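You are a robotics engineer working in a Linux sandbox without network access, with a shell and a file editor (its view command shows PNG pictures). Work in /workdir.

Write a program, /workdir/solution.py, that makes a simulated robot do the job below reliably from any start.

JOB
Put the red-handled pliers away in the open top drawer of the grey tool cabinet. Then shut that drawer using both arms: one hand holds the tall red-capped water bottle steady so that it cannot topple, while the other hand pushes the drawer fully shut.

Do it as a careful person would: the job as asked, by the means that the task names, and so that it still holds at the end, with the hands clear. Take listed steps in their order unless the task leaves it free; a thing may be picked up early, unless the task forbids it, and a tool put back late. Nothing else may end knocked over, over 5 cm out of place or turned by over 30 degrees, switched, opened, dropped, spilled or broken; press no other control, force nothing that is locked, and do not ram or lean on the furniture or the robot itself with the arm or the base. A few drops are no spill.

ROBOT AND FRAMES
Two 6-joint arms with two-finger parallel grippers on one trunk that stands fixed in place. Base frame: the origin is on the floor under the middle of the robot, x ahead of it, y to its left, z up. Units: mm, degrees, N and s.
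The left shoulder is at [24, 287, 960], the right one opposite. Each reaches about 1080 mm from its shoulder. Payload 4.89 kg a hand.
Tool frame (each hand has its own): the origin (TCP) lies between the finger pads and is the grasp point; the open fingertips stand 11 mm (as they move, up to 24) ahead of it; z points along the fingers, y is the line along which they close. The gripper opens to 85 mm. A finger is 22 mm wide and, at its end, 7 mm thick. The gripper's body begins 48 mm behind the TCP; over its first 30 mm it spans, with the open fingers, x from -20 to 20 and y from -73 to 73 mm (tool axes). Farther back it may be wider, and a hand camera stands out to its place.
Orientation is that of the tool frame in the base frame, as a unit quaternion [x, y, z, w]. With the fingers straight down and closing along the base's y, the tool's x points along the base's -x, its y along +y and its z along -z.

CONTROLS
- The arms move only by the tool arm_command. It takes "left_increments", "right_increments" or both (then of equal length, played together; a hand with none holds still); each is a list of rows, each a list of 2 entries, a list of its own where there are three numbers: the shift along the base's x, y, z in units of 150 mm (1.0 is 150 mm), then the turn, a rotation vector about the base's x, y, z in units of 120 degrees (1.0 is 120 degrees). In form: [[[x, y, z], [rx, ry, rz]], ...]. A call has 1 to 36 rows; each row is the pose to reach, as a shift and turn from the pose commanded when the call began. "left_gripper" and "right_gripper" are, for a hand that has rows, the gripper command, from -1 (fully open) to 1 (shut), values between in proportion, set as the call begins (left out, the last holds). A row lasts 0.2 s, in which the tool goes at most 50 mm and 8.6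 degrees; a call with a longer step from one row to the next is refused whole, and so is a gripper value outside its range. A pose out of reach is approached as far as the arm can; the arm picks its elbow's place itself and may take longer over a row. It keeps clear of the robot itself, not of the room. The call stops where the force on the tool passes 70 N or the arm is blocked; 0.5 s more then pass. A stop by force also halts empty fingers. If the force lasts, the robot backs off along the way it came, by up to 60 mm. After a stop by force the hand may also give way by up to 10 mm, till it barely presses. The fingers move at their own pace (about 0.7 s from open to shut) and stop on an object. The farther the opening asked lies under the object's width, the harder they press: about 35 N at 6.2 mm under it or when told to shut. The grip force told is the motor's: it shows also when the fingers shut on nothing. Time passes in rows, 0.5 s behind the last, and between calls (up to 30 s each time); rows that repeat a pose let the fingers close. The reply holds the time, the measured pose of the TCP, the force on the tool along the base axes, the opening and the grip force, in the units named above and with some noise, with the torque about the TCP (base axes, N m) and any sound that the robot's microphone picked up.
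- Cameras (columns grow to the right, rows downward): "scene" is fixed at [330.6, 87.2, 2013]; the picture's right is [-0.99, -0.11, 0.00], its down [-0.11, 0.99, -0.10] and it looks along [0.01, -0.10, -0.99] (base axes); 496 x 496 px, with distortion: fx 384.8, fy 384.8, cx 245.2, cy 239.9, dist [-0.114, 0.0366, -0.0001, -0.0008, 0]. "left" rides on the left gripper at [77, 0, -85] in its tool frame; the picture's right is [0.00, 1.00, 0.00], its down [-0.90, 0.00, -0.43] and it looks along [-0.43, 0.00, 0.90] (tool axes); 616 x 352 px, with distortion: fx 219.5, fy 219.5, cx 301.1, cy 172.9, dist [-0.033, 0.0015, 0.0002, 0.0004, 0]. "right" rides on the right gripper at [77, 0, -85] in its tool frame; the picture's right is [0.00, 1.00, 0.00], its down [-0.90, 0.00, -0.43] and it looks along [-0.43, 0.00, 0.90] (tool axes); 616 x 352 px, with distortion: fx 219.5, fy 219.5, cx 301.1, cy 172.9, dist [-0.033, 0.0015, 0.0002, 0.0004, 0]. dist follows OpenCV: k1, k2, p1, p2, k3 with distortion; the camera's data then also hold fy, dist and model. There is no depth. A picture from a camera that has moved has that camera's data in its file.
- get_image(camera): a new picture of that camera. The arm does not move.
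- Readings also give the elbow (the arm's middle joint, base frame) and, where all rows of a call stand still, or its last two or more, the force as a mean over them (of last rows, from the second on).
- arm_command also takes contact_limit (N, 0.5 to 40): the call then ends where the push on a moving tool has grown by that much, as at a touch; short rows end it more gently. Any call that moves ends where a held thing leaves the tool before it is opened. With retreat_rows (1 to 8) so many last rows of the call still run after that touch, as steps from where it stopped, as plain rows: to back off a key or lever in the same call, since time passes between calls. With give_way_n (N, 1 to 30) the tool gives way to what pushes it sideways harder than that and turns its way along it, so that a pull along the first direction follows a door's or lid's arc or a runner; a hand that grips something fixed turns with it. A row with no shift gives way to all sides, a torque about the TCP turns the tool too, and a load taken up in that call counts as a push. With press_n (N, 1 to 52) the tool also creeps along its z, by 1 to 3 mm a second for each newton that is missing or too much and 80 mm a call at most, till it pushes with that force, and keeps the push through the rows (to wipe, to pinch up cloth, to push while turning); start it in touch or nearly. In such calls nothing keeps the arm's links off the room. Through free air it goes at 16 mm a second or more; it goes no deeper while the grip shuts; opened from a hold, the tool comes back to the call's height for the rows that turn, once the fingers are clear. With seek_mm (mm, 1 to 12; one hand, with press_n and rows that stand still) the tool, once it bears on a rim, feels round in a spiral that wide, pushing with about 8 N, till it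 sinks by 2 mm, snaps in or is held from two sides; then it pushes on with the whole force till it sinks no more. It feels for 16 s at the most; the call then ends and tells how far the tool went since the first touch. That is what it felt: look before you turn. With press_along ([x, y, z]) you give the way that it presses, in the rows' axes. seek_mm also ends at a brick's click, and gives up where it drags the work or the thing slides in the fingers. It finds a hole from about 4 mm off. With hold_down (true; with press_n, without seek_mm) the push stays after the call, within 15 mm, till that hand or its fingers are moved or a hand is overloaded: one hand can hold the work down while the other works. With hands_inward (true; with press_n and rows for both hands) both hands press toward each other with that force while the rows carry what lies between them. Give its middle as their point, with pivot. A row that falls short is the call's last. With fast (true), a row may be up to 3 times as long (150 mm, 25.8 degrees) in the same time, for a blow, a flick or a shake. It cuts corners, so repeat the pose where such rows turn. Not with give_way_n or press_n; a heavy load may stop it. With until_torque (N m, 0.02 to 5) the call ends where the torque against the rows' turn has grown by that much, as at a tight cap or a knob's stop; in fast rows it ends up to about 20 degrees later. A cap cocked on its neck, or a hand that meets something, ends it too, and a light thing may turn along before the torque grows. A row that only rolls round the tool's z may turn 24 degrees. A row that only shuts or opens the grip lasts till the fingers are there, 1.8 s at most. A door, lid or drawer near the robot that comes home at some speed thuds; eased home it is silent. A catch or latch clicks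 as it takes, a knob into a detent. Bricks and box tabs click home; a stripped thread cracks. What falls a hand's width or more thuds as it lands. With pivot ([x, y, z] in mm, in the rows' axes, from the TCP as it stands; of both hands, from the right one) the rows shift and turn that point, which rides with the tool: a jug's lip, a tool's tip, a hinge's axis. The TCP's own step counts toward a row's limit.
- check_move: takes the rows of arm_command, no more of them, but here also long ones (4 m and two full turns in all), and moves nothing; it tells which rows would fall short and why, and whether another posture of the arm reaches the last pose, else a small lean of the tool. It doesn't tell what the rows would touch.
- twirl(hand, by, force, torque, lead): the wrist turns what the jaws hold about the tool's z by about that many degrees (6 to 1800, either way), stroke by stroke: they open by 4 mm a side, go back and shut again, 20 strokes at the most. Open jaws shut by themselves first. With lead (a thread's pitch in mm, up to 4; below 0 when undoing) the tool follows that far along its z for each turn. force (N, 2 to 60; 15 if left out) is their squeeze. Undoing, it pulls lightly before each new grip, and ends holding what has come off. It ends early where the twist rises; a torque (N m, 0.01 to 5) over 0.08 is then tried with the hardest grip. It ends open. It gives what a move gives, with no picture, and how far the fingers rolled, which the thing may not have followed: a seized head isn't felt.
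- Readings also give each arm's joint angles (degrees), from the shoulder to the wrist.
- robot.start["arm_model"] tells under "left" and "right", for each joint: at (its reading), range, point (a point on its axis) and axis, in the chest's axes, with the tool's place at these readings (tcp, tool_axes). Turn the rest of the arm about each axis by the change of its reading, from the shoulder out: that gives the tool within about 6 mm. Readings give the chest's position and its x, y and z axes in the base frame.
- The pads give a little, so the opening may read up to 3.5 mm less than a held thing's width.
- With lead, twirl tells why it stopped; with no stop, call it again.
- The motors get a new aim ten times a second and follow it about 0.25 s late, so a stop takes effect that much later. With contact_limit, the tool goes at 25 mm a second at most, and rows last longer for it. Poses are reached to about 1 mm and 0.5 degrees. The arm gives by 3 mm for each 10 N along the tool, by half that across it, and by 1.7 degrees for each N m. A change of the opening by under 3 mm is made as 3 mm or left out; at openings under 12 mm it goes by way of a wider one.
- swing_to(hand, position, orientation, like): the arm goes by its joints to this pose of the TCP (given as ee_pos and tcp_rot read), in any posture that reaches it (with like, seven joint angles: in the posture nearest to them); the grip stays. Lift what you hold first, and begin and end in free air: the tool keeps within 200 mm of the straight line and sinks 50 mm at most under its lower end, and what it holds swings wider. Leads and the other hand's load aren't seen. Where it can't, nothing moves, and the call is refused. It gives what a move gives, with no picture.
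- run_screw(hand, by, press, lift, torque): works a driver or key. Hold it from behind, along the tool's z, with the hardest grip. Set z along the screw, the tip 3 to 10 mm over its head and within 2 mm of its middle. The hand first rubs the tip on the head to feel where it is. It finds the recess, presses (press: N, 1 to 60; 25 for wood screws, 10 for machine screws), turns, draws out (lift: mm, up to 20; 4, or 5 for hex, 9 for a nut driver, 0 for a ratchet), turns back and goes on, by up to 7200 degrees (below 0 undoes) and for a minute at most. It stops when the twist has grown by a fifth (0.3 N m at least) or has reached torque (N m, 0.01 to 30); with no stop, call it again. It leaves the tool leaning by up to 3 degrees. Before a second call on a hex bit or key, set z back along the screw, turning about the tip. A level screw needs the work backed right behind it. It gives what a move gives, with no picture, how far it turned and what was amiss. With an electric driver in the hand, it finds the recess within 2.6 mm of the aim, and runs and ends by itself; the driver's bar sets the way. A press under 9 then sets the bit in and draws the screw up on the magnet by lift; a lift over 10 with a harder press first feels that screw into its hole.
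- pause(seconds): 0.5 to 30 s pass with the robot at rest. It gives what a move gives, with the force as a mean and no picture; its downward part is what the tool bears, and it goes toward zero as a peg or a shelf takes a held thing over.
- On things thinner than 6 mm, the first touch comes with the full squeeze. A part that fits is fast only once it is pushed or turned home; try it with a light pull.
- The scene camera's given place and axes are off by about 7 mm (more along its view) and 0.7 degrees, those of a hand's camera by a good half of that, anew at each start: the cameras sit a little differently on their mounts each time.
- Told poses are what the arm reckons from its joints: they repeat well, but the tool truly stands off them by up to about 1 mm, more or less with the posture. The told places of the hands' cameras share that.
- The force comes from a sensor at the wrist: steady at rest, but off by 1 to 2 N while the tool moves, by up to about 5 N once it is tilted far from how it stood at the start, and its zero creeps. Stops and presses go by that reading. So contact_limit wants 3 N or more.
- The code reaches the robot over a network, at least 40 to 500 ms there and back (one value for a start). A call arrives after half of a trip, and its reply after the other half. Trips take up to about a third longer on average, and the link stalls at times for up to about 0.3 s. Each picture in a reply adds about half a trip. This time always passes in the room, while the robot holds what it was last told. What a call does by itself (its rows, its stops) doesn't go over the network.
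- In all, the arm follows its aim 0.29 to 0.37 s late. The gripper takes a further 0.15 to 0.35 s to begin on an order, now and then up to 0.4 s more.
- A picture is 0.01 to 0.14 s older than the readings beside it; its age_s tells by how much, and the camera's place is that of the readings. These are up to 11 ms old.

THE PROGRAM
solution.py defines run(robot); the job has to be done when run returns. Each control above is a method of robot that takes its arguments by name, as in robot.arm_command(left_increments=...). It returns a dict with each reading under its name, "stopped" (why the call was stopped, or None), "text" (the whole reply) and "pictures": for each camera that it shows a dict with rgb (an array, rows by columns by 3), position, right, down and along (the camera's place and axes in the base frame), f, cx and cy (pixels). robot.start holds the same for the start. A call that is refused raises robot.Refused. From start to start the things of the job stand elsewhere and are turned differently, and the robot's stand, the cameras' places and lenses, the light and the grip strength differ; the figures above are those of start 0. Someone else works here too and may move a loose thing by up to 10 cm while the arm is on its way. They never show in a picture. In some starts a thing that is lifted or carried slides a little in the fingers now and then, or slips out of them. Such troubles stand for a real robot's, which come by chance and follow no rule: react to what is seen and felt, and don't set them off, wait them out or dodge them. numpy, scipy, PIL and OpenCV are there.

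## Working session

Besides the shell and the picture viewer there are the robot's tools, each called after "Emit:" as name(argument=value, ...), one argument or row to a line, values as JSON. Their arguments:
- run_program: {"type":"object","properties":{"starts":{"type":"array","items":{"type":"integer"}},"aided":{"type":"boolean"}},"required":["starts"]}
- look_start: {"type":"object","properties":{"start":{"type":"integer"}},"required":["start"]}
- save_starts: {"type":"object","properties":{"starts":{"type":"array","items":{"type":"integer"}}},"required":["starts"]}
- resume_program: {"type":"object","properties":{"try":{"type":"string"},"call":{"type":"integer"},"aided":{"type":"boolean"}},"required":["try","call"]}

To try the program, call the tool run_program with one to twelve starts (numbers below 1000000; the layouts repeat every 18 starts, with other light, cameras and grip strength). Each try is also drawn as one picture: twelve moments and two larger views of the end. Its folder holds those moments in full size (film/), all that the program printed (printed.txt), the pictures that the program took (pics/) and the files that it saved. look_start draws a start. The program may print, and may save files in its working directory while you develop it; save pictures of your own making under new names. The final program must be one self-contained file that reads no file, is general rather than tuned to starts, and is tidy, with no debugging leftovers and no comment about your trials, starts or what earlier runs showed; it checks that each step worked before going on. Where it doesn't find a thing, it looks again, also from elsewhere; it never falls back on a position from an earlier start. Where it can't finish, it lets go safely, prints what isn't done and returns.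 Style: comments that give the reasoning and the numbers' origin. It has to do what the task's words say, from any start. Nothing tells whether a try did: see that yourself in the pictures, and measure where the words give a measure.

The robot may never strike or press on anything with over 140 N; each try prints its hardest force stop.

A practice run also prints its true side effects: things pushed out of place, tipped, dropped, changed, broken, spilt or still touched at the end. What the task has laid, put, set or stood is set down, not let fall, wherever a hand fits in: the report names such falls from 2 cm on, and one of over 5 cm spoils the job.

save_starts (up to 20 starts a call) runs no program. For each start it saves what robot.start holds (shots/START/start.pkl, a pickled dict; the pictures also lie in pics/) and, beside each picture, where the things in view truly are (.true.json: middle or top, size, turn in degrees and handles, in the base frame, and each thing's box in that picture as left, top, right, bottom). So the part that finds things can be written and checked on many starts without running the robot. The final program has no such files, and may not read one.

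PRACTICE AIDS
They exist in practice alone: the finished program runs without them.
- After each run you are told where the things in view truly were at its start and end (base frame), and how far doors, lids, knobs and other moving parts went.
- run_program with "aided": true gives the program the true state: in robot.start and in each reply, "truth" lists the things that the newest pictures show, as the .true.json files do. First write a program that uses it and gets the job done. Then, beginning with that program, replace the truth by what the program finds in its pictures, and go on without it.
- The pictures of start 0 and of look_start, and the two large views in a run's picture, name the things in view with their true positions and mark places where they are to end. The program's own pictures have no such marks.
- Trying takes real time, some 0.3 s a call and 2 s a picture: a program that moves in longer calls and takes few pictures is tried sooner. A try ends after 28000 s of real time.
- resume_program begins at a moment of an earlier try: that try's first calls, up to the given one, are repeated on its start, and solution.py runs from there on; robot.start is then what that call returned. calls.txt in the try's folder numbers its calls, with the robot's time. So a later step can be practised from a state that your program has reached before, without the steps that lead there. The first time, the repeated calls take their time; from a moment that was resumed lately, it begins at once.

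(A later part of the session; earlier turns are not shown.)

View /workdir/tmp/a.png

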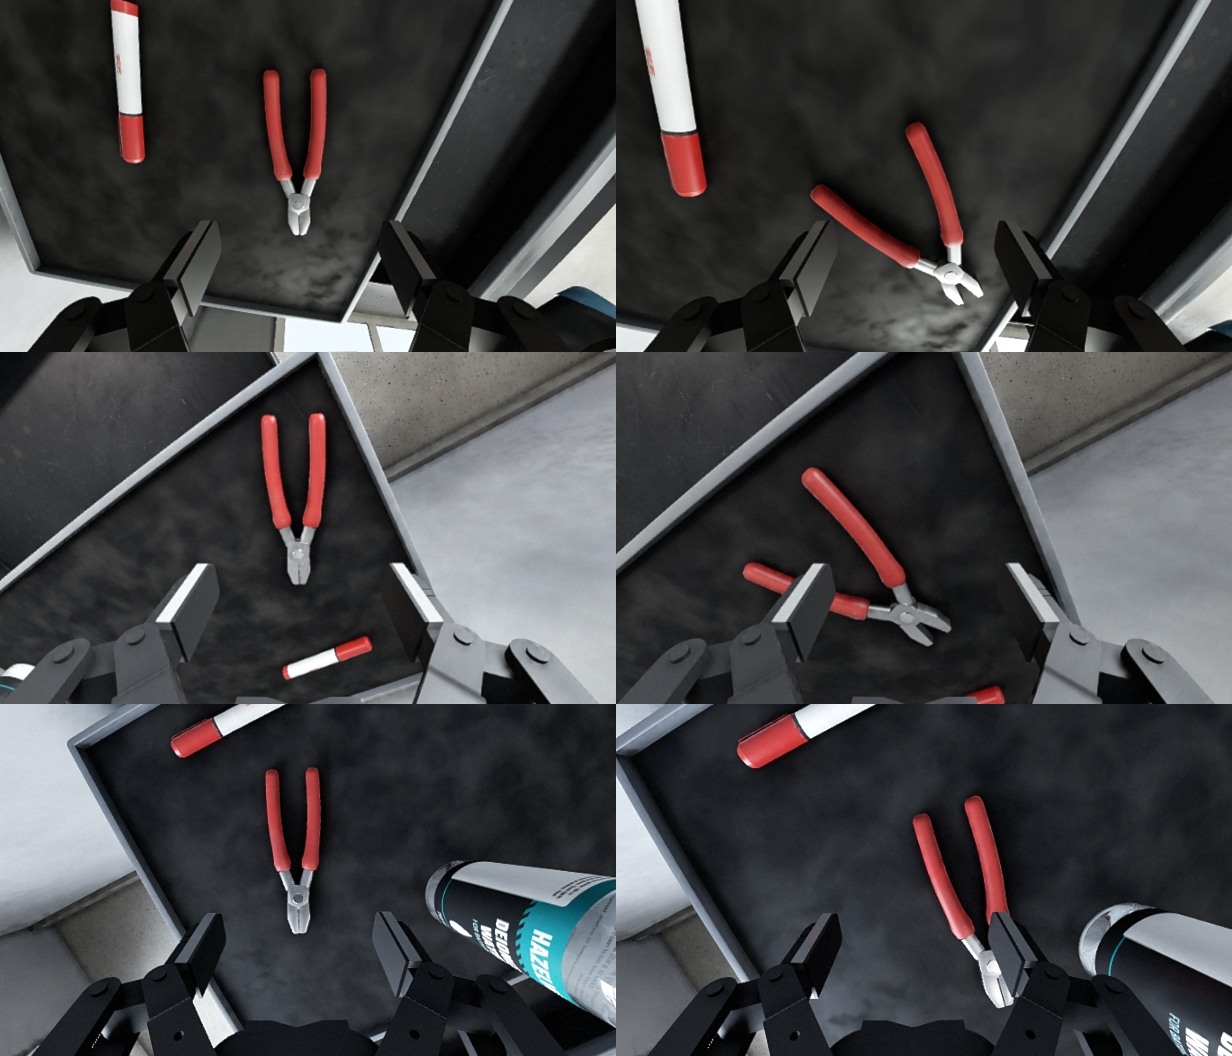

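```bash
cd /workdir; ls src dev; cat src/10_head.py src/20_arm.py
```

```text
dev:
build.sh
collect.py
common.py
fits.pkl
kin0.py
ov.py
sol.py
tov.py
tplan.py
tsee.py
tthings.py

src:
10_head.py
20_arm.py
30_plan.py
40_see.py
50_drive.py
"""Put the pliers into the open top drawer, then push the drawer shut while the other hand holds the bottle.

Outline:
  1. Draw both arms back, find the cabinet, and correct the three cameras on its rim and on the finger pads.
  2. Find the pliers, grip them by the handles, carry them low and lay them on the drawer's floor.
  3. Take the bottle by its body with one hand and ease the drawer home with the other.
  4. Let go, draw back and look at the result.
The controller keeps the arms off the robot but not off the room, so every move is first checked against a
model of the arms and of what the cameras found.

Units are mm, N and radians unless a name or comment says degrees. The cabinet's frame has its origin on the
floor under the middle of the top, u pointing the way the drawer shuts, v to the left of that, and z up.
"""
from dataclasses import dataclass, replace
from itertools import product

import cv2
import numpy as np
from scipy.ndimage import map_coordinates
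from scipy.optimize import least_squares, minimize
from scipy.spatial.transform import Rotation, Slerp

rad = np.radians
UP = np.array([0.0, 0.0, 1.0])
HANDS = ("left", "right")
OTHER = {"left": "right", "right": "left"}

# Sizes of the cabinet; heights were measured by touch, the rest with the hand cameras.
TOP_U, TOP_V, RIM = 230.0, 340.0, 9.0      # half depth and half width of the top, thickness of its rim
MAT_Z, RIM_Z = 960.0, 970.0                # the black mat and the rim round it
FLOOR_Z, FRONT_Z = 852.0, 928.0            # the drawer's floor, and the top of its front and pull
DRAWER_V, FRONT_V, PULL_V = 300.0, 315.0, 290.0   # half widths of the drawer's inside, its front and its pull
FRONT_IN, PULL_OUT = -212.0, -263.0        # u of the front's inner face and of the pull's lip, drawer shut
DRAWER_TRAVEL = 375.0
WALL_U = 250.0                             # the cabinet stands against a wall

# Sizes of the loose things, measured with the hand cameras.
BOTTLE_WIDTH = 76.0                        # a cylinder up to 165 mm over the mat, then a cone to the cap
CAP_Z, CAP_RADIUS, CAP_HEIGHT = MAT_Z + 234.0, 17.5, 24.0
HANDLE_RADIUS = 8.0                        # of the pliers' handles, and so the height of their middle
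# The pliers' own axes: origin where the red sleeves begin, x toward the jaws. A handle's centre line and the
# pliers' whole width, both by x.
HANDLE_X = np.array([-4.0, -20.0, -40.0, -60.0, -80.0, -98.0])
HANDLE_Y = np.array([14.5, 17.5, 20.0, 21.0, 21.0, 20.0])
JAW_X = 76.0


class Trouble(Exception):
    """A step cannot be done; the text says why."""


def unit(angle):
    """Level unit vector(s) with this heading."""
    angle = np.asarray(angle, float)
    return np.stack([np.cos(angle), np.sin(angle), np.zeros_like(angle)], -1)


def about(axis, angle):
    """Rotation matrices about the x (0), y (1) or z (2) axis, for any array of angles."""
    angle = np.asarray(angle, float)
    vectors = angle.reshape(-1, 1) * np.eye(3)[axis]
    return Rotation.from_rotvec(vectors).as_matrix().reshape(angle.shape + (3, 3))


def wrap(angle):
    return (angle + np.pi) % (2 * np.pi) - np.pi


def dot(a, b):
    return np.sum(a * b, -1)


def norm(a):
    return np.linalg.norm(a, axis=-1)


def grid(*axes):
    """Every combination of the given values, as one flat array for each axis."""
    return [a.ravel() for a in np.meshgrid(*axes, indexing="ij")]


@dataclass(frozen=True)
class Place:
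    """A level frame in the base frame: where a thing lies and how it is turned."""
    x: float
    y: float
    yaw: float = 0.0

    def to_base(self, points):
        return np.asarray(points, float) @ about(2, self.yaw).T + [self.x, self.y, 0.0]

    def to_local(self, points):
        return (np.asarray(points, float) - [self.x, self.y, 0.0]) @ about(2, self.yaw)

    def at(self, z):
        return np.array([self.x, self.y, z])

    def apart(self, other):
        return float(np.hypot(self.x - other.x, self.y - other.y))


@dataclass
class World:
    """What is known of the room; None for what has not been found."""
    cabinet: Place = None
    drawer: float = 0.0          # how far the drawer stands out
    bottle: Place = None
    marker: Place = None


# ---------------------------------------------------------------------------------------------------------------
# The arms
# ---------------------------------------------------------------------------------------------------------------

DOWN = np.diag([-1.0, 1.0, -1.0])          # fingers straight down, closing along y, camera toward -x
FULL_OPENING = 85.0
PAD_HALF = 11.0                            # a finger is 22 mm wide


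def tool_axes(heading, lean, side=0.0):
    """Fingers down, leant by `lean` toward `heading` and by `side` across it; the camera rides behind."""
    return about(2, heading) @ about(0, side) @ about(1, -np.asarray(lean)) @ DOWN


def fingertip(opening):
    """How far the fingertips stand ahead of the TCP: they swing on an arc from 11 mm (open) to 24 mm (shut)."""
    return 24.0 - 13.0 * (opening / FULL_OPENING) ** 2.3


def hand_balls(opening):
    """The hand as balls (x, y, z, radius in tool axes): the pads, and the rest with the camera."""
    half, tip = opening / 2, fingertip(opening)
    pads = [(x, s * (half + out), tip - back, 6.0)
            for s, x, (out, back) in product((-1, 1), (-5, 5), ((4, 6), (7, 17), (7, 30)))]
    rest = [(55, 0, -122, 15)]                                        # the camera's bracket
    for s in (-1, 1):
        joint, knuckle = np.array([half + 15, tip - 55]), np.array([57, -70 - 0.26 * opening])
        rest += [(0, s * y, z, 17) for y, z in np.linspace(joint, knuckle, 3)]
        rest += [(0, s * 18, -74, 26), (84, s * 8, -107, 25), (-40, s * 8, -110, 25)]   # palm, camera, back box
    return np.array(pads, float), np.array(rest, float)


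class Arm:
    """Closed-form kinematics of one arm in its elbow-up posture, for arrays of poses."""

    def __init__(self, hand, start):
        model = start["arm_model"][hand]
        point, axis = np.array(model["point"]), np.array(model["axis"])
        self.side = np.sign(axis[0][2])                       # the arms mirror each other
        self.base = point[0] + start["chest position"]

        def across(a, b):                                     # length in the arm's plane
            return norm(np.cross(point[a] - point[b], axis[1]))
        self.upper, self.fore = across(3, 1), across(4, 3)
        self.offset = abs(dot(point[5] - point[0], axis[1]))  # of the wrist, sideways from that plane
        self.wrist = abs(dot(point[6] - point[5], axis[5]))
        self.tool = abs(dot(np.array(model["tcp"]) - point[5], axis[6]))
        # The joints' ranges less 5 degrees, narrowed to stay off the stretched elbow and the straight wrist.
        self.low, self.high = rad(np.delete(model["range"], 2, 0) + [5, -5]).T
        self.low[[2, 4]], self.high[4] = rad([11, 22]), rad(158)

    def skeleton(self, q):
        """Inward normal of the arm's plane, elbow, first wrist joint, second wrist axis, wrist centre, tool axes."""
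        q1, q2, q3, q4, q5, q6 = np.moveaxis(q, -1, 0)[..., None]
        out = unit(self.side * q1[..., 0])
        inward = self.side * np.cross(UP, out)
        elbow = self.base + self.upper * (np.sin(q2) * out + np.cos(q2) * UP)
        wrist = elbow + self.fore * (np.sin(q2 + q3) * out + np.cos(q2 + q3) * UP)
        dip = q2 + q3 - q4
        link = np.cos(dip) * out - np.sin(dip) * UP
        z = np.cos(q5) * inward - np.sin(q5) * (np.sin(dip) * out + np.cos(dip) * UP)
        x = -np.cos(q6) * link - np.sin(q6) * self.side * np.cross(z, link)
        centre = wrist + self.offset * inward + self.wrist * link
        return inward, elbow, wrist, link, centre, np.stack([x, np.cross(z, x), z], -1)

    def pose(self, q):
        *_, centre, axes = self.skeleton(q)
        return centre + self.tool * axes[..., 2], axes

    def joints(self, tcp, axes):
        """Joint angles for tool poses; NaN where a pose is out of reach or outside the joints' ranges."""
        x, z = axes[..., 0], axes[..., 2]
        centre = tcp - self.tool * z - self.base
        with np.errstate(invalid="ignore"):
            radius = np.sqrt(centre[..., 0] ** 2 + centre[..., 1] ** 2 - self.offset ** 2)
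            heading = np.arctan2(centre[..., 1], centre[..., 0]) - self.side * np.arctan2(self.offset, radius)
            out = unit(heading)
            dip = np.arctan2(-dot(z, out), -z[..., 2])
            link = np.cos(dip)[..., None] * out - np.sin(dip)[..., None] * UP
            ahead, high = radius - self.wrist * np.cos(dip), centre[..., 2] + self.wrist * np.sin(dip)
            q3 = np.arccos((ahead ** 2 + high ** 2 - self.upper ** 2 - self.fore ** 2) / (2 * self.upper * self.fore))
            q2 = np.arctan2(ahead, high) - np.arctan2(self.fore * np.sin(q3), self.upper + self.fore * np.cos(q3))
            q5 = np.arccos(self.side * dot(z, np.cross(UP, out)))
            q6 = np.arctan2(-self.side * dot(x, np.cross(z, link)), -dot(x, link))
            q = np.stack([self.side * heading, q2, q3, q2 + q3 - dip, q5, q6], -1)
            # A wrist close over the base would make the first joint race.
            good = np.all((q >= self.low) & (q <= self.high), -1) & (radius > 90)
        return np.where(good[..., None], q, np.nan)

    def links(self, q):
        """The links as rods (end, end, radius), from the shoulder out; sizes as measured in the pictures."""
        inward, elbow, wrist, link, centre, axes = self.skeleton(q)
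        base, corner, z = np.broadcast_to(self.base, elbow.shape), wrist + self.offset * inward, axes[..., 2]
        return [(base, base + 160 * inward, 65),
                (base + 138 * inward, elbow + 138 * inward, 50),
                (elbow + 160 * inward, elbow + 10 * inward, 62),
                (elbow + 7 * inward, wrist + 7 * inward, 42),
                (wrist - 20 * inward, corner, 43),
                (corner - 25 * link, centre, 43),
                (centre - 25 * z, centre + 125 * z, 42)]

    def rods(self, q):
        """The whole arm as rods, to stand in the other arm's way; the hand is one rod wide enough for its fingers."""
        tcp, axes = self.pose(q)
        camera = tcp + axes @ [84, 0, -107]
        return self.links(q) + [(tcp - 75 * axes[..., 2], tcp - 35 * axes[..., 2], 72), (camera, camera, 33)]


def rod_gap(centres, radii, rod):
    """Gap between balls and a rod."""
    a, b, radius = rod
    a, ab = a[..., None, :], (b - a)[..., None, :]
    part = np.clip(dot(centres - a, ab) / np.maximum(dot(ab, ab), 1e-9), 0, 1)
    return norm(centres - a - part[..., None] * ab) - radii - radius


def box_gap(centres, radii, box):
    """Gap between balls and a box given as (low corner, high corner)."""
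    outside = np.maximum(np.asarray(box[0]) - centres, centres - np.asarray(box[1]))
    return norm(np.maximum(outside, 0)) + np.minimum(outside.max(-1), 0) - radii


def furniture(drawer):
    """Boxes in the cabinet's frame: the two faces that the fingertips work on, and all that must not be touched."""
    front = FRONT_IN - drawer
    faces = [((-TOP_U, -TOP_V, 0), (TOP_U, TOP_V, MAT_Z)),
             ((front, -DRAWER_V, FLOOR_Z - 25), (-TOP_U, DRAWER_V, FLOOR_Z))]
    solid = [((PULL_OUT - drawer, -FRONT_V, FLOOR_Z - 25), (front, FRONT_V, FRONT_Z)),
             ((-TOP_U, -TOP_V, 0), (RIM - TOP_U, TOP_V, RIM_Z)),
             ((TOP_U - RIM, -TOP_V, 0), (TOP_U, TOP_V, RIM_Z)),
             ((-TOP_U, TOP_V - RIM, 0), (TOP_U, TOP_V, RIM_Z)),
             ((-TOP_U, -TOP_V - 60, 0), (TOP_U, RIM - TOP_V, RIM_Z)),          # with the handle on that side
             ((front, DRAWER_V, FLOOR_Z - 25), (-TOP_U, FRONT_V, FRONT_Z)),
             ((front, -FRONT_V, FLOOR_Z - 25), (-TOP_U, -DRAWER_V, FRONT_Z)),
             ((PULL_OUT, -PULL_V, 0), (-TOP_U, PULL_V, FLOOR_Z - 25)),         # the lower drawers' pulls
             ((WALL_U, -3000, 0), (WALL_U + 500, 3000, 3000))]
    return faces, solid


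def bottle_rods(bottle):
    return [(bottle.at(MAT_Z), bottle.at(MAT_Z + 155), 39), (bottle.at(MAT_Z + 175), bottle.at(MAT_Z + 175), 32),
            (bottle.at(MAT_Z + 190), bottle.at(CAP_Z), 22)]


# The robot's own plate, mast and head, in the base frame.
TRUNK = [((-125, -560, 700), (165, 560, 800)), ((-120, -28, 800), (-64, 28, 1300)),
         ((-220, -130, 1250), (0, 130, 1600))]

# Gaps are kept by kind, each with its own least value.
FACES, SOLID, BOTTLE, MARKER, ROBOT = range(5)
```

```bash
cd /workdir; cat src/30_plan.py
```

```text
# ---------------------------------------------------------------------------------------------------------------
# Planning
# ---------------------------------------------------------------------------------------------------------------

# Least gaps (FACES, SOLID, BOTTLE, MARKER, ROBOT) for close work and for free travel, and the gaps from which on
# more room is of no worth. Things are known to about 3 mm, and the balls and rods are a little oversize.
NEED_WORK = np.array([-2.0, 5.0, 12.0, 1.0, 10.0])
NEED_TRAVEL = np.array([20.0, 15.0, 25.0, 15.0, 15.0])
AMPLE_WORK = np.array([-2.0, 25.0, 60.0, 12.0, 50.0])
AMPLE_TRAVEL = np.array([60.0, 50.0, 120.0, 40.0, 60.0])

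HOVER_HIGH, HOVER_LOW = 110.0, 45.0   # over the grip pose: heights to look from; the lower is the carrying height
HOLD_Z = MAT_Z + 142.0                # high on the bottle's cylinder, with the whole pad still on it
HOLD_SHORT = 3.0                      # the TCP stays this far short of the bottle's axis, so the palm is clear of it
HOLD_FAR, HOLD_NEAR = 125.0, 80.0     # distances to look at the bottle from; nearer, the palm hides the cap
PUSH_RUN_UP = 25.0                    # the fingers come down this far before the pull


def line(tcp_a, axes_a, tcp_b, axes_b, count):
    """Evenly spaced poses on the straight way from one pose to another, both ends included."""
    part = np.linspace(0, 1, count)[:, None]
    turn = Rotation.from_matrix(axes_b @ axes_a.T).as_rotvec()
    return tcp_a + part * (tcp_b - tcp_a), Rotation.from_rotvec(part * turn).as_matrix() @ axes_a


@dataclass
class Grip:
    """A grip on the pliers: the TCP and the tool's axes in the pliers' own frame, and the opening to come with."""
    hand: str
    tcp: np.ndarray
    axes: np.ndarray
    opening: float
    width: float

    def pose(self, pliers, floor):
        return pliers.to_base(self.tcp) + floor * UP, about(2, pliers.yaw) @ self.axes

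    def load(self):
        """The pliers as balls in tool axes."""
        balls = [(x, s * y, HANDLE_RADIUS) for x, y in zip(HANDLE_X, HANDLE_Y) for s in (-1, 1)]
        balls += [(x, 0, HANDLE_RADIUS) for x in np.linspace(20, JAW_X - 6, 4)]
        return np.c_[(np.array(balls) - self.tcp) @ self.axes, np.full(len(balls), HANDLE_RADIUS)]


class Planner:
    """Chooses poses and ways that the arms can reach and that keep clear of everything known."""

    def __init__(self, arms, world, joints_now):
        self.arms, self.world, self.joints_now = arms, world, joints_now
        self.random = np.random.default_rng(0)

    def gaps(self, hand, q, opening, load=None, other=None, world=None, holding=False):
        """The least gap of each kind for each set of joint angles (n, 6); hugely negative where they are NaN.

        `other` stands for the other arm's joints. With `holding`, the hand itself may be at the bottle.
        """
        world, arm = world or self.world, self.arms[hand]
        result = np.full((len(q), 5), -1e3)
        valid = ~np.isnan(q[:, 0])
        if not valid.any():
            return result
        q = q[valid]
        tcp, axes = arm.pose(q)
        pads, rest = hand_balls(opening)
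        if load is not None:
            pads = np.r_[pads, load]
        balls = np.r_[pads, rest]
        centres, radii = [tcp[:, None] + balls[:, :3] @ np.swapaxes(axes, 1, 2)], [balls[:, 3]]
        links = arm.links(q)
        for (a, b, radius), count in zip(links[::-1], (6, 5, 6, 10, 4, 8, 4)):
            centres.append(a[:, None] + np.linspace(0, 1, count)[:, None] * (b - a)[:, None])
            radii.append(np.full(count, float(radius)))
        lower_wrist = sum(len(r) for r in radii[:3])          # the hand and the last two links can meet their own arm
        centres, radii = np.concatenate(centres, 1), np.concatenate(radii)
        tips, body, beyond_hand = slice(len(pads)), slice(len(pads), None), slice(len(balls), None)
        gaps = np.full((len(q), 5), 1e3)

        def note(kind, measure, obstacle, points=centres, part=slice(None)):
            gaps[:, kind] = np.minimum(gaps[:, kind], measure(points[:, part], radii[part], obstacle).min(1))

        if world.cabinet:
            local = world.cabinet.to_local(centres)
            faces, solid = furniture(world.drawer)
            for box in faces:
                note(FACES, box_gap, box, local, tips)
                note(SOLID, box_gap, box, local, body)
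            for box in solid:
                note(SOLID, box_gap, box, local)
        if world.bottle:
            for rod in bottle_rods(world.bottle):
                note(BOTTLE, rod_gap, rod, part=beyond_hand if holding else slice(None))
        if world.marker:
            ends = world.marker.to_base([[-58, 0, MAT_Z + 9], [58, 0, MAT_Z + 9]])
            note(MARKER, rod_gap, (*ends, 10))
        for box in TRUNK:
            note(ROBOT, box_gap, box)
        for rod in links[:2] + [(arm.base - 160 * UP, arm.base, 70)]:
            note(ROBOT, rod_gap, rod, part=slice(lower_wrist))
        note(ROBOT, rod_gap, links[3], part=slice(len(balls)))
        for rod in self.arms[OTHER[hand]].rods(self.joints_now(OTHER[hand]) if other is None else other):
            note(ROBOT, rod_gap, rod)
        result[valid] = gaps
        return result

    def crowding(self, hand, tcp, axes, opening, need=NEED_WORK, **scene):
        """A cost for each of n ways of m tool poses (n, m, ...): 0 with ample room, infinite where one is barred."""
        tcp, axes = np.broadcast_arrays(tcp[..., None], axes)
        q = self.arms[hand].joints(tcp[..., 0], axes)
        cost = np.full(len(q), np.inf)
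        # A jump of a joint between neighbouring poses means that the wrist would have to unwind on the way.
        good = ~np.isnan(q).any((1, 2)) & np.all(np.abs(np.diff(q, axis=1)) < rad(70), (1, 2))
        if good.any():
            gaps = self.gaps(hand, q[good].reshape(-1, 6), opening, **scene).reshape(good.sum(), -1, 5).min(1)
            short = np.maximum(AMPLE_WORK - gaps, 0) / np.maximum(AMPLE_WORK - NEED_WORK, 1)
            strain = np.maximum(rad(28) - q[good][..., 2].min(1), 0) / rad(17)      # a nearly stretched elbow
            cost[good] = np.where(np.all(gaps >= need, 1), 3 * np.sum(short ** 2, 1) + strain ** 2, np.inf)
        return cost

    def travel(self, hand, goal, opening):
        """Joint angles along a free way from where the arm is to `goal`: straight, or by one or two via points."""
        arm, start = self.arms[hand], self.joints_now(hand)
        ends = self.gaps(hand, np.array([start, goal]), opening)
        # The ends may be closer to things than free travel allows; the way must then just not get much closer.
        need = np.minimum(NEED_TRAVEL, ends.min(0) - 3)

        def rate(corners, count):
            part = np.linspace(0, 1, count)[:, None]
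            ways = np.concatenate([corners[:, [i]] + part * (corners[:, [i + 1]] - corners[:, [i]])
                                   for i in range(corners.shape[1] - 1)], 1)
            gaps = self.gaps(hand, ways.reshape(-1, 6), opening).reshape(len(ways), -1, 5)
            steps = norm(np.diff(arm.pose(ways)[0], axis=1)) + 100 * norm(np.diff(ways, axis=1))
            short = np.sum((np.maximum(AMPLE_TRAVEL - gaps, 0) / AMPLE_TRAVEL) ** 2, -1)
            cost = np.sum(steps * (1 + 8 * (short[:, 1:] + short[:, :-1])), 1)
            return np.where(np.all(gaps >= need, (1, 2)), cost, np.inf), ways

        for vias, spread in ((1, 14), (1, 28), (2, 22), (2, 40)):
            part = np.linspace(0, 1, vias + 2)[:, None]
            corners = np.repeat((start + part * (goal - start))[None], 100, 0)
            scatter = self.random.normal(0, rad(spread), (99, vias, 6)) * [0.6, 1, 1, 1, 0.6, 0.6]
            corners[1:, 1:-1] = np.clip(corners[1:, 1:-1] + scatter, arm.low, arm.high)
            rough = rate(corners, 12)[0]
            cost, ways = rate(corners[np.argsort(rough)[:8]], 70)
            if np.isfinite(cost.min()):
                return ways[np.argmin(cost)]
        raise Trouble(f"there is no free way for the {hand} arm")

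    def raised(self, hand, tcp, height):
        """The TCP lifted off a grip pose. Near the end of its reach the arm can only rise if it also draws in:
        by 0.45 mm for each mm, after 20 mm straight up which free the fingers from the handles."""
        outward = (tcp - self.arms[hand].base) * [1, 1, 0]
        reach = norm(outward)[..., None]
        return tcp + height * UP - 0.45 * max(height - 20, 0) * np.clip((reach - 780) / 60, 0, 1) * outward / reach

    def descent(self, hand, tcp, heights=(HOVER_HIGH, HOVER_LOW, 20, 0)):
        return np.stack([self.raised(hand, tcp, height) for height in heights], -2)

    def grips(self, pliers, floor, hands=HANDS):
        """Grips on the pliers that are within reach and clear of the other things, best first.

        The best is upright, square to the handles and on their front end, by the centre of mass. For reach or
        room the hand may lean along the pliers, which only turns the pads on the handles; lean across them a
        little, as long as the higher pad still gets below a handle's middle; or come a little askew, which
        the pliers follow as the fingers shut.
        """
        along, flip, lean, side, skew = grid([-16.0, -34.0, -55.0], [0, np.pi], rad(np.arange(-48, 49, 8)),
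                                             rad([-7, -3.5, 0, 3.5, 7]), rad([-20, -10, 0, 10, 20]))
        width = 2 * (np.interp(-along, -HANDLE_X, HANDLE_Y) + HANDLE_RADIUS)
        axes = tool_axes(flip + skew, lean, side)
        # The lowest corner of the shut pads ends 1.5 mm over the floor; the part of the pads beside the handles'
        # middle, 5 mm higher, is at `along`.
        corner = np.stack([PAD_HALF * np.sign(lean), -(width / 2 + 4) * np.sign(side), fingertip(width - 4)], -1)
        depth = -np.einsum("nj,nj->n", axes[:, 2], corner)
        touch = np.stack([np.clip(lean / rad(40), -1, 1) * 6, 0 * lean, fingertip(width - 4) - 5], -1)
        tcp = np.c_[along, 0 * along, 0 * along] - np.einsum("nij,nj->ni", axes, touch)
        tcp[:, 2] = depth + 1.5
        awkward = (((along + 16) / 25) ** 2 + (lean / rad(30)) ** 2 + (side / rad(5)) ** 2 + (skew / rad(11)) ** 2)
        base_tcp, base_axes = pliers.to_base(tcp) + floor * UP, about(2, pliers.yaw) @ axes
        found = []
        for hand, (opening, tight) in product(hands, ((FULL_OPENING - 5, 0.0), (66.0, 1.5))):
            way = self.descent(hand, base_tcp)
            # Askew, a pad's edge comes nearer to the handles, which also widen toward their ends.
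            room = opening - width - 2 * PAD_HALF * np.abs(np.tan(skew)) - 4
            reachable = ~np.isnan(self.arms[hand].joints(way, base_axes[:, None])).any((1, 2)) & (room > 6)
            order = np.flatnonzero(reachable)
            order = order[np.argsort(awkward[order])]
            for batch in np.array_split(order, len(order) // 250 + 1):
                cost = awkward[batch] + tight + self.crowding(hand, way[batch], base_axes[batch, None], opening)
                found += [(c, Grip(hand, tcp[i], axes[i], opening, width[i])) for c, i in zip(cost, batch) if c < 99]
                if np.sum(cost < 99) > 40:
                    break
        return [grip for _, grip in sorted(found, key=lambda pair: pair[0])]

    def carry(self, grip, tcp, axes):
        """The way from the lifted pose to a place in the drawer: (level way, the pose at the drawer's floor), or None.

        The hand only turns about the vertical, so the pliers stay level. The way stays over the top and the
        drawer, so that pliers which slip do not reach the floor of the room.
        """
        world, load = self.world, grip.load()
        heading = axes @ grip.axes[0]
        yaw = np.arctan2(heading[1], heading[0])
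        opening_middle = (FRONT_IN - world.drawer - TOP_U) / 2
        u, v, turn = grid(opening_middle + np.array([-20, 0, 20]), np.arange(-160, 161, 40), rad(np.arange(-200, 201, 10)))
        turned = about(2, turn) @ axes
        middle = np.array([(JAW_X + HANDLE_X[-1]) / 2, 0, 0])
        ends = world.cabinet.to_base(np.c_[u, v, 0 * u + FLOOR_Z]) + about(2, yaw + turn) @ (grip.tcp - middle)
        above = ends * [1, 1, 0] + tcp[2] * UP
        crosswise = np.abs(np.cos(yaw + turn - world.cabinet.yaw))
        cost = 2 * crosswise ** 2 + np.abs(turn) / 2 + norm(above - tcp) / 300 + (v / 250) ** 2
        keep = np.flatnonzero(crosswise < 0.8)
        column = np.linspace(above[keep], ends[keep], 5, axis=1)
        cost = cost[keep] + self.crowding(grip.hand, column, turned[keep, None], grip.width + 14, load=load)
        best = [keep[i] for i in np.argsort(cost)[:40] if np.isfinite(cost[i])]

        part = np.linspace(0, 1, 21)
        sideways, hurry = grid([0, -50, 50, -110, 110, -180, 180], [1, 0.5, 2])    # bow of the way; when it turns
        choices = []
        for i in best:
            across = np.cross(UP, above[i] - tcp) / max(norm(above[i] - tcp), 1)
            way = tcp + part[:, None] * (above[i] - tcp) + (sideways[:, None] * np.sin(np.pi * part))[..., None] * across
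            progress = np.where(hurry[:, None] < 1, 1 - (1 - part) ** 2, part ** hurry[:, None])
            way_axes = about(2, turn[i] * progress) @ axes
            local = world.cabinet.to_local(way)
            inside = np.all((np.abs(local[..., 1]) < np.where(local[..., 0] > -TOP_U, TOP_V, DRAWER_V - 60))
                            & (local[..., 0] > FRONT_IN - world.drawer + 60), 1)
            total = (self.crowding(grip.hand, way, way_axes, grip.width, load=load) + np.abs(sideways) / 100
                     + 0.2 * (hurry != 1) + np.where(inside, 0, np.inf))
            j = np.argmin(total)
            if np.isfinite(total[j]):
                choices.append((total[j] + cost[keep == i][0], way[j], way_axes[j], ends[i]))
                if total[j] < 0.5 or len(choices) == 6:
                    break
        return min(choices, key=lambda choice: choice[0])[1:] if choices else None

    def pick(self, pliers, floor):
        """The best grip from which the pliers can also be carried to the drawer."""
        tried = []
        for grip in self.grips(pliers, floor):
            # Grips of one hand with much the same axes fare alike on the carry.
            if any(g.hand == grip.hand and np.trace(g.axes.T @ grip.axes) > 2.93 for g in tried):
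                continue
            tcp, axes = grip.pose(pliers, floor)
            if self.carry(grip, self.raised(grip.hand, tcp, HOVER_LOW), axes):
                return grip
            tried.append(grip)
            if len(tried) == 10:
                break
        return None

    @staticmethod
    def hold_way(bottle, axes, distances):
        """TCP places on the level way in to the bottle, at these distances from its axis."""
        forward = axes[..., 2] * [1, 1, 0]
        forward = forward / norm(forward)[..., None]
        return bottle.at(HOLD_Z) - np.asarray(distances, float)[:, None] * forward[..., None, :]

    def holds(self, hand):
        """(cost, tool axes) of the side grips on the bottle, best first. They close level, and dip by at least
        18 degrees, which keeps the wrist over the top, and at most 36, which keeps the palm off the shoulder."""
        outward = self.world.bottle.at(0) - self.arms[hand].base
        swing, dip = grid(rad(np.arange(-70, 71, 10)), rad([18, 24, 30, 36]))
        axes = tool_axes(np.arctan2(outward[1], outward[0]) + swing, np.pi / 2 - dip)
        way = self.hold_way(self.world.bottle, axes, [HOLD_FAR, HOLD_NEAR, 40, HOLD_SHORT])
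        cost = self.crowding(hand, way, axes[:, None], FULL_OPENING, holding=True)
        cost += (swing / rad(50)) ** 2 + ((dip - rad(21)) / rad(14)) ** 2
        return [(cost[i], axes[i]) for i in np.argsort(cost) if np.isfinite(cost[i])]

    def push(self, hand, other=None):
        """The best push on the pull: (cost, TCP with the shut fingers at the lip of the shut drawer, tool axes)."""
        world = self.world
        v, lean, twist = grid(np.arange(-220, 221, 55), rad([0, 12, 24]), rad([-30, 0, 30]))
        axes = tool_axes(world.cabinet.yaw + twist, lean)
        # The fingertips' leading corner meets the lip, which is 22 mm high, 14 mm under its top.
        corners = axes @ np.array([[-PAD_HALF, y, fingertip(0)] for y in (-7, 7)]).T
        lead = np.einsum("j,njk->nk", unit(world.cabinet.yaw), corners).max(1)
        home = world.cabinet.to_base(np.c_[PULL_OUT - lead, v, FRONT_Z - 14 - corners[:, 2].mean(1)])
        inward = unit(world.cabinet.yaw)
        start = home - (world.drawer + PUSH_RUN_UP) * inward
        cost = (v / 200) ** 2 + ((lean - rad(12)) / rad(20)) ** 2 + (twist / rad(25)) ** 2
        cost += self.crowding(hand, np.stack([start + 70 * UP, start], 1), axes[:, None], 0, other=other)
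        for out in np.linspace(world.drawer, 0, 4):
            # The drawer is taken as running ahead of the fingers, so that their own touch does not count.
            cost += self.crowding(hand, (home - out * inward)[:, None], axes[:, None], 0, other=other,
                                  world=replace(world, drawer=out - PUSH_RUN_UP)) / 2
        best = np.argmin(cost)
        return cost[best], home[best], axes[best]

    def hold_and_push(self):
        """Which hand holds the bottle and with what tool axes, so that the other can push."""
        choices = []
        for hand in HANDS:
            for cost, axes in self.holds(hand)[:8]:
                if choices and cost > min(choice[0] for choice in choices):
                    break
                held = self.arms[hand].joints(self.hold_way(self.world.bottle, axes, [HOLD_SHORT])[0], axes)
                choices.append((cost + self.push(OTHER[hand], held)[0], hand, axes))
        choices = [choice for choice in choices if np.isfinite(choice[0])]
        if not choices:
            raise Trouble("no hand can hold the bottle while the other reaches the drawer")
        return min(choices, key=lambda choice: choice[0])[1:]
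```

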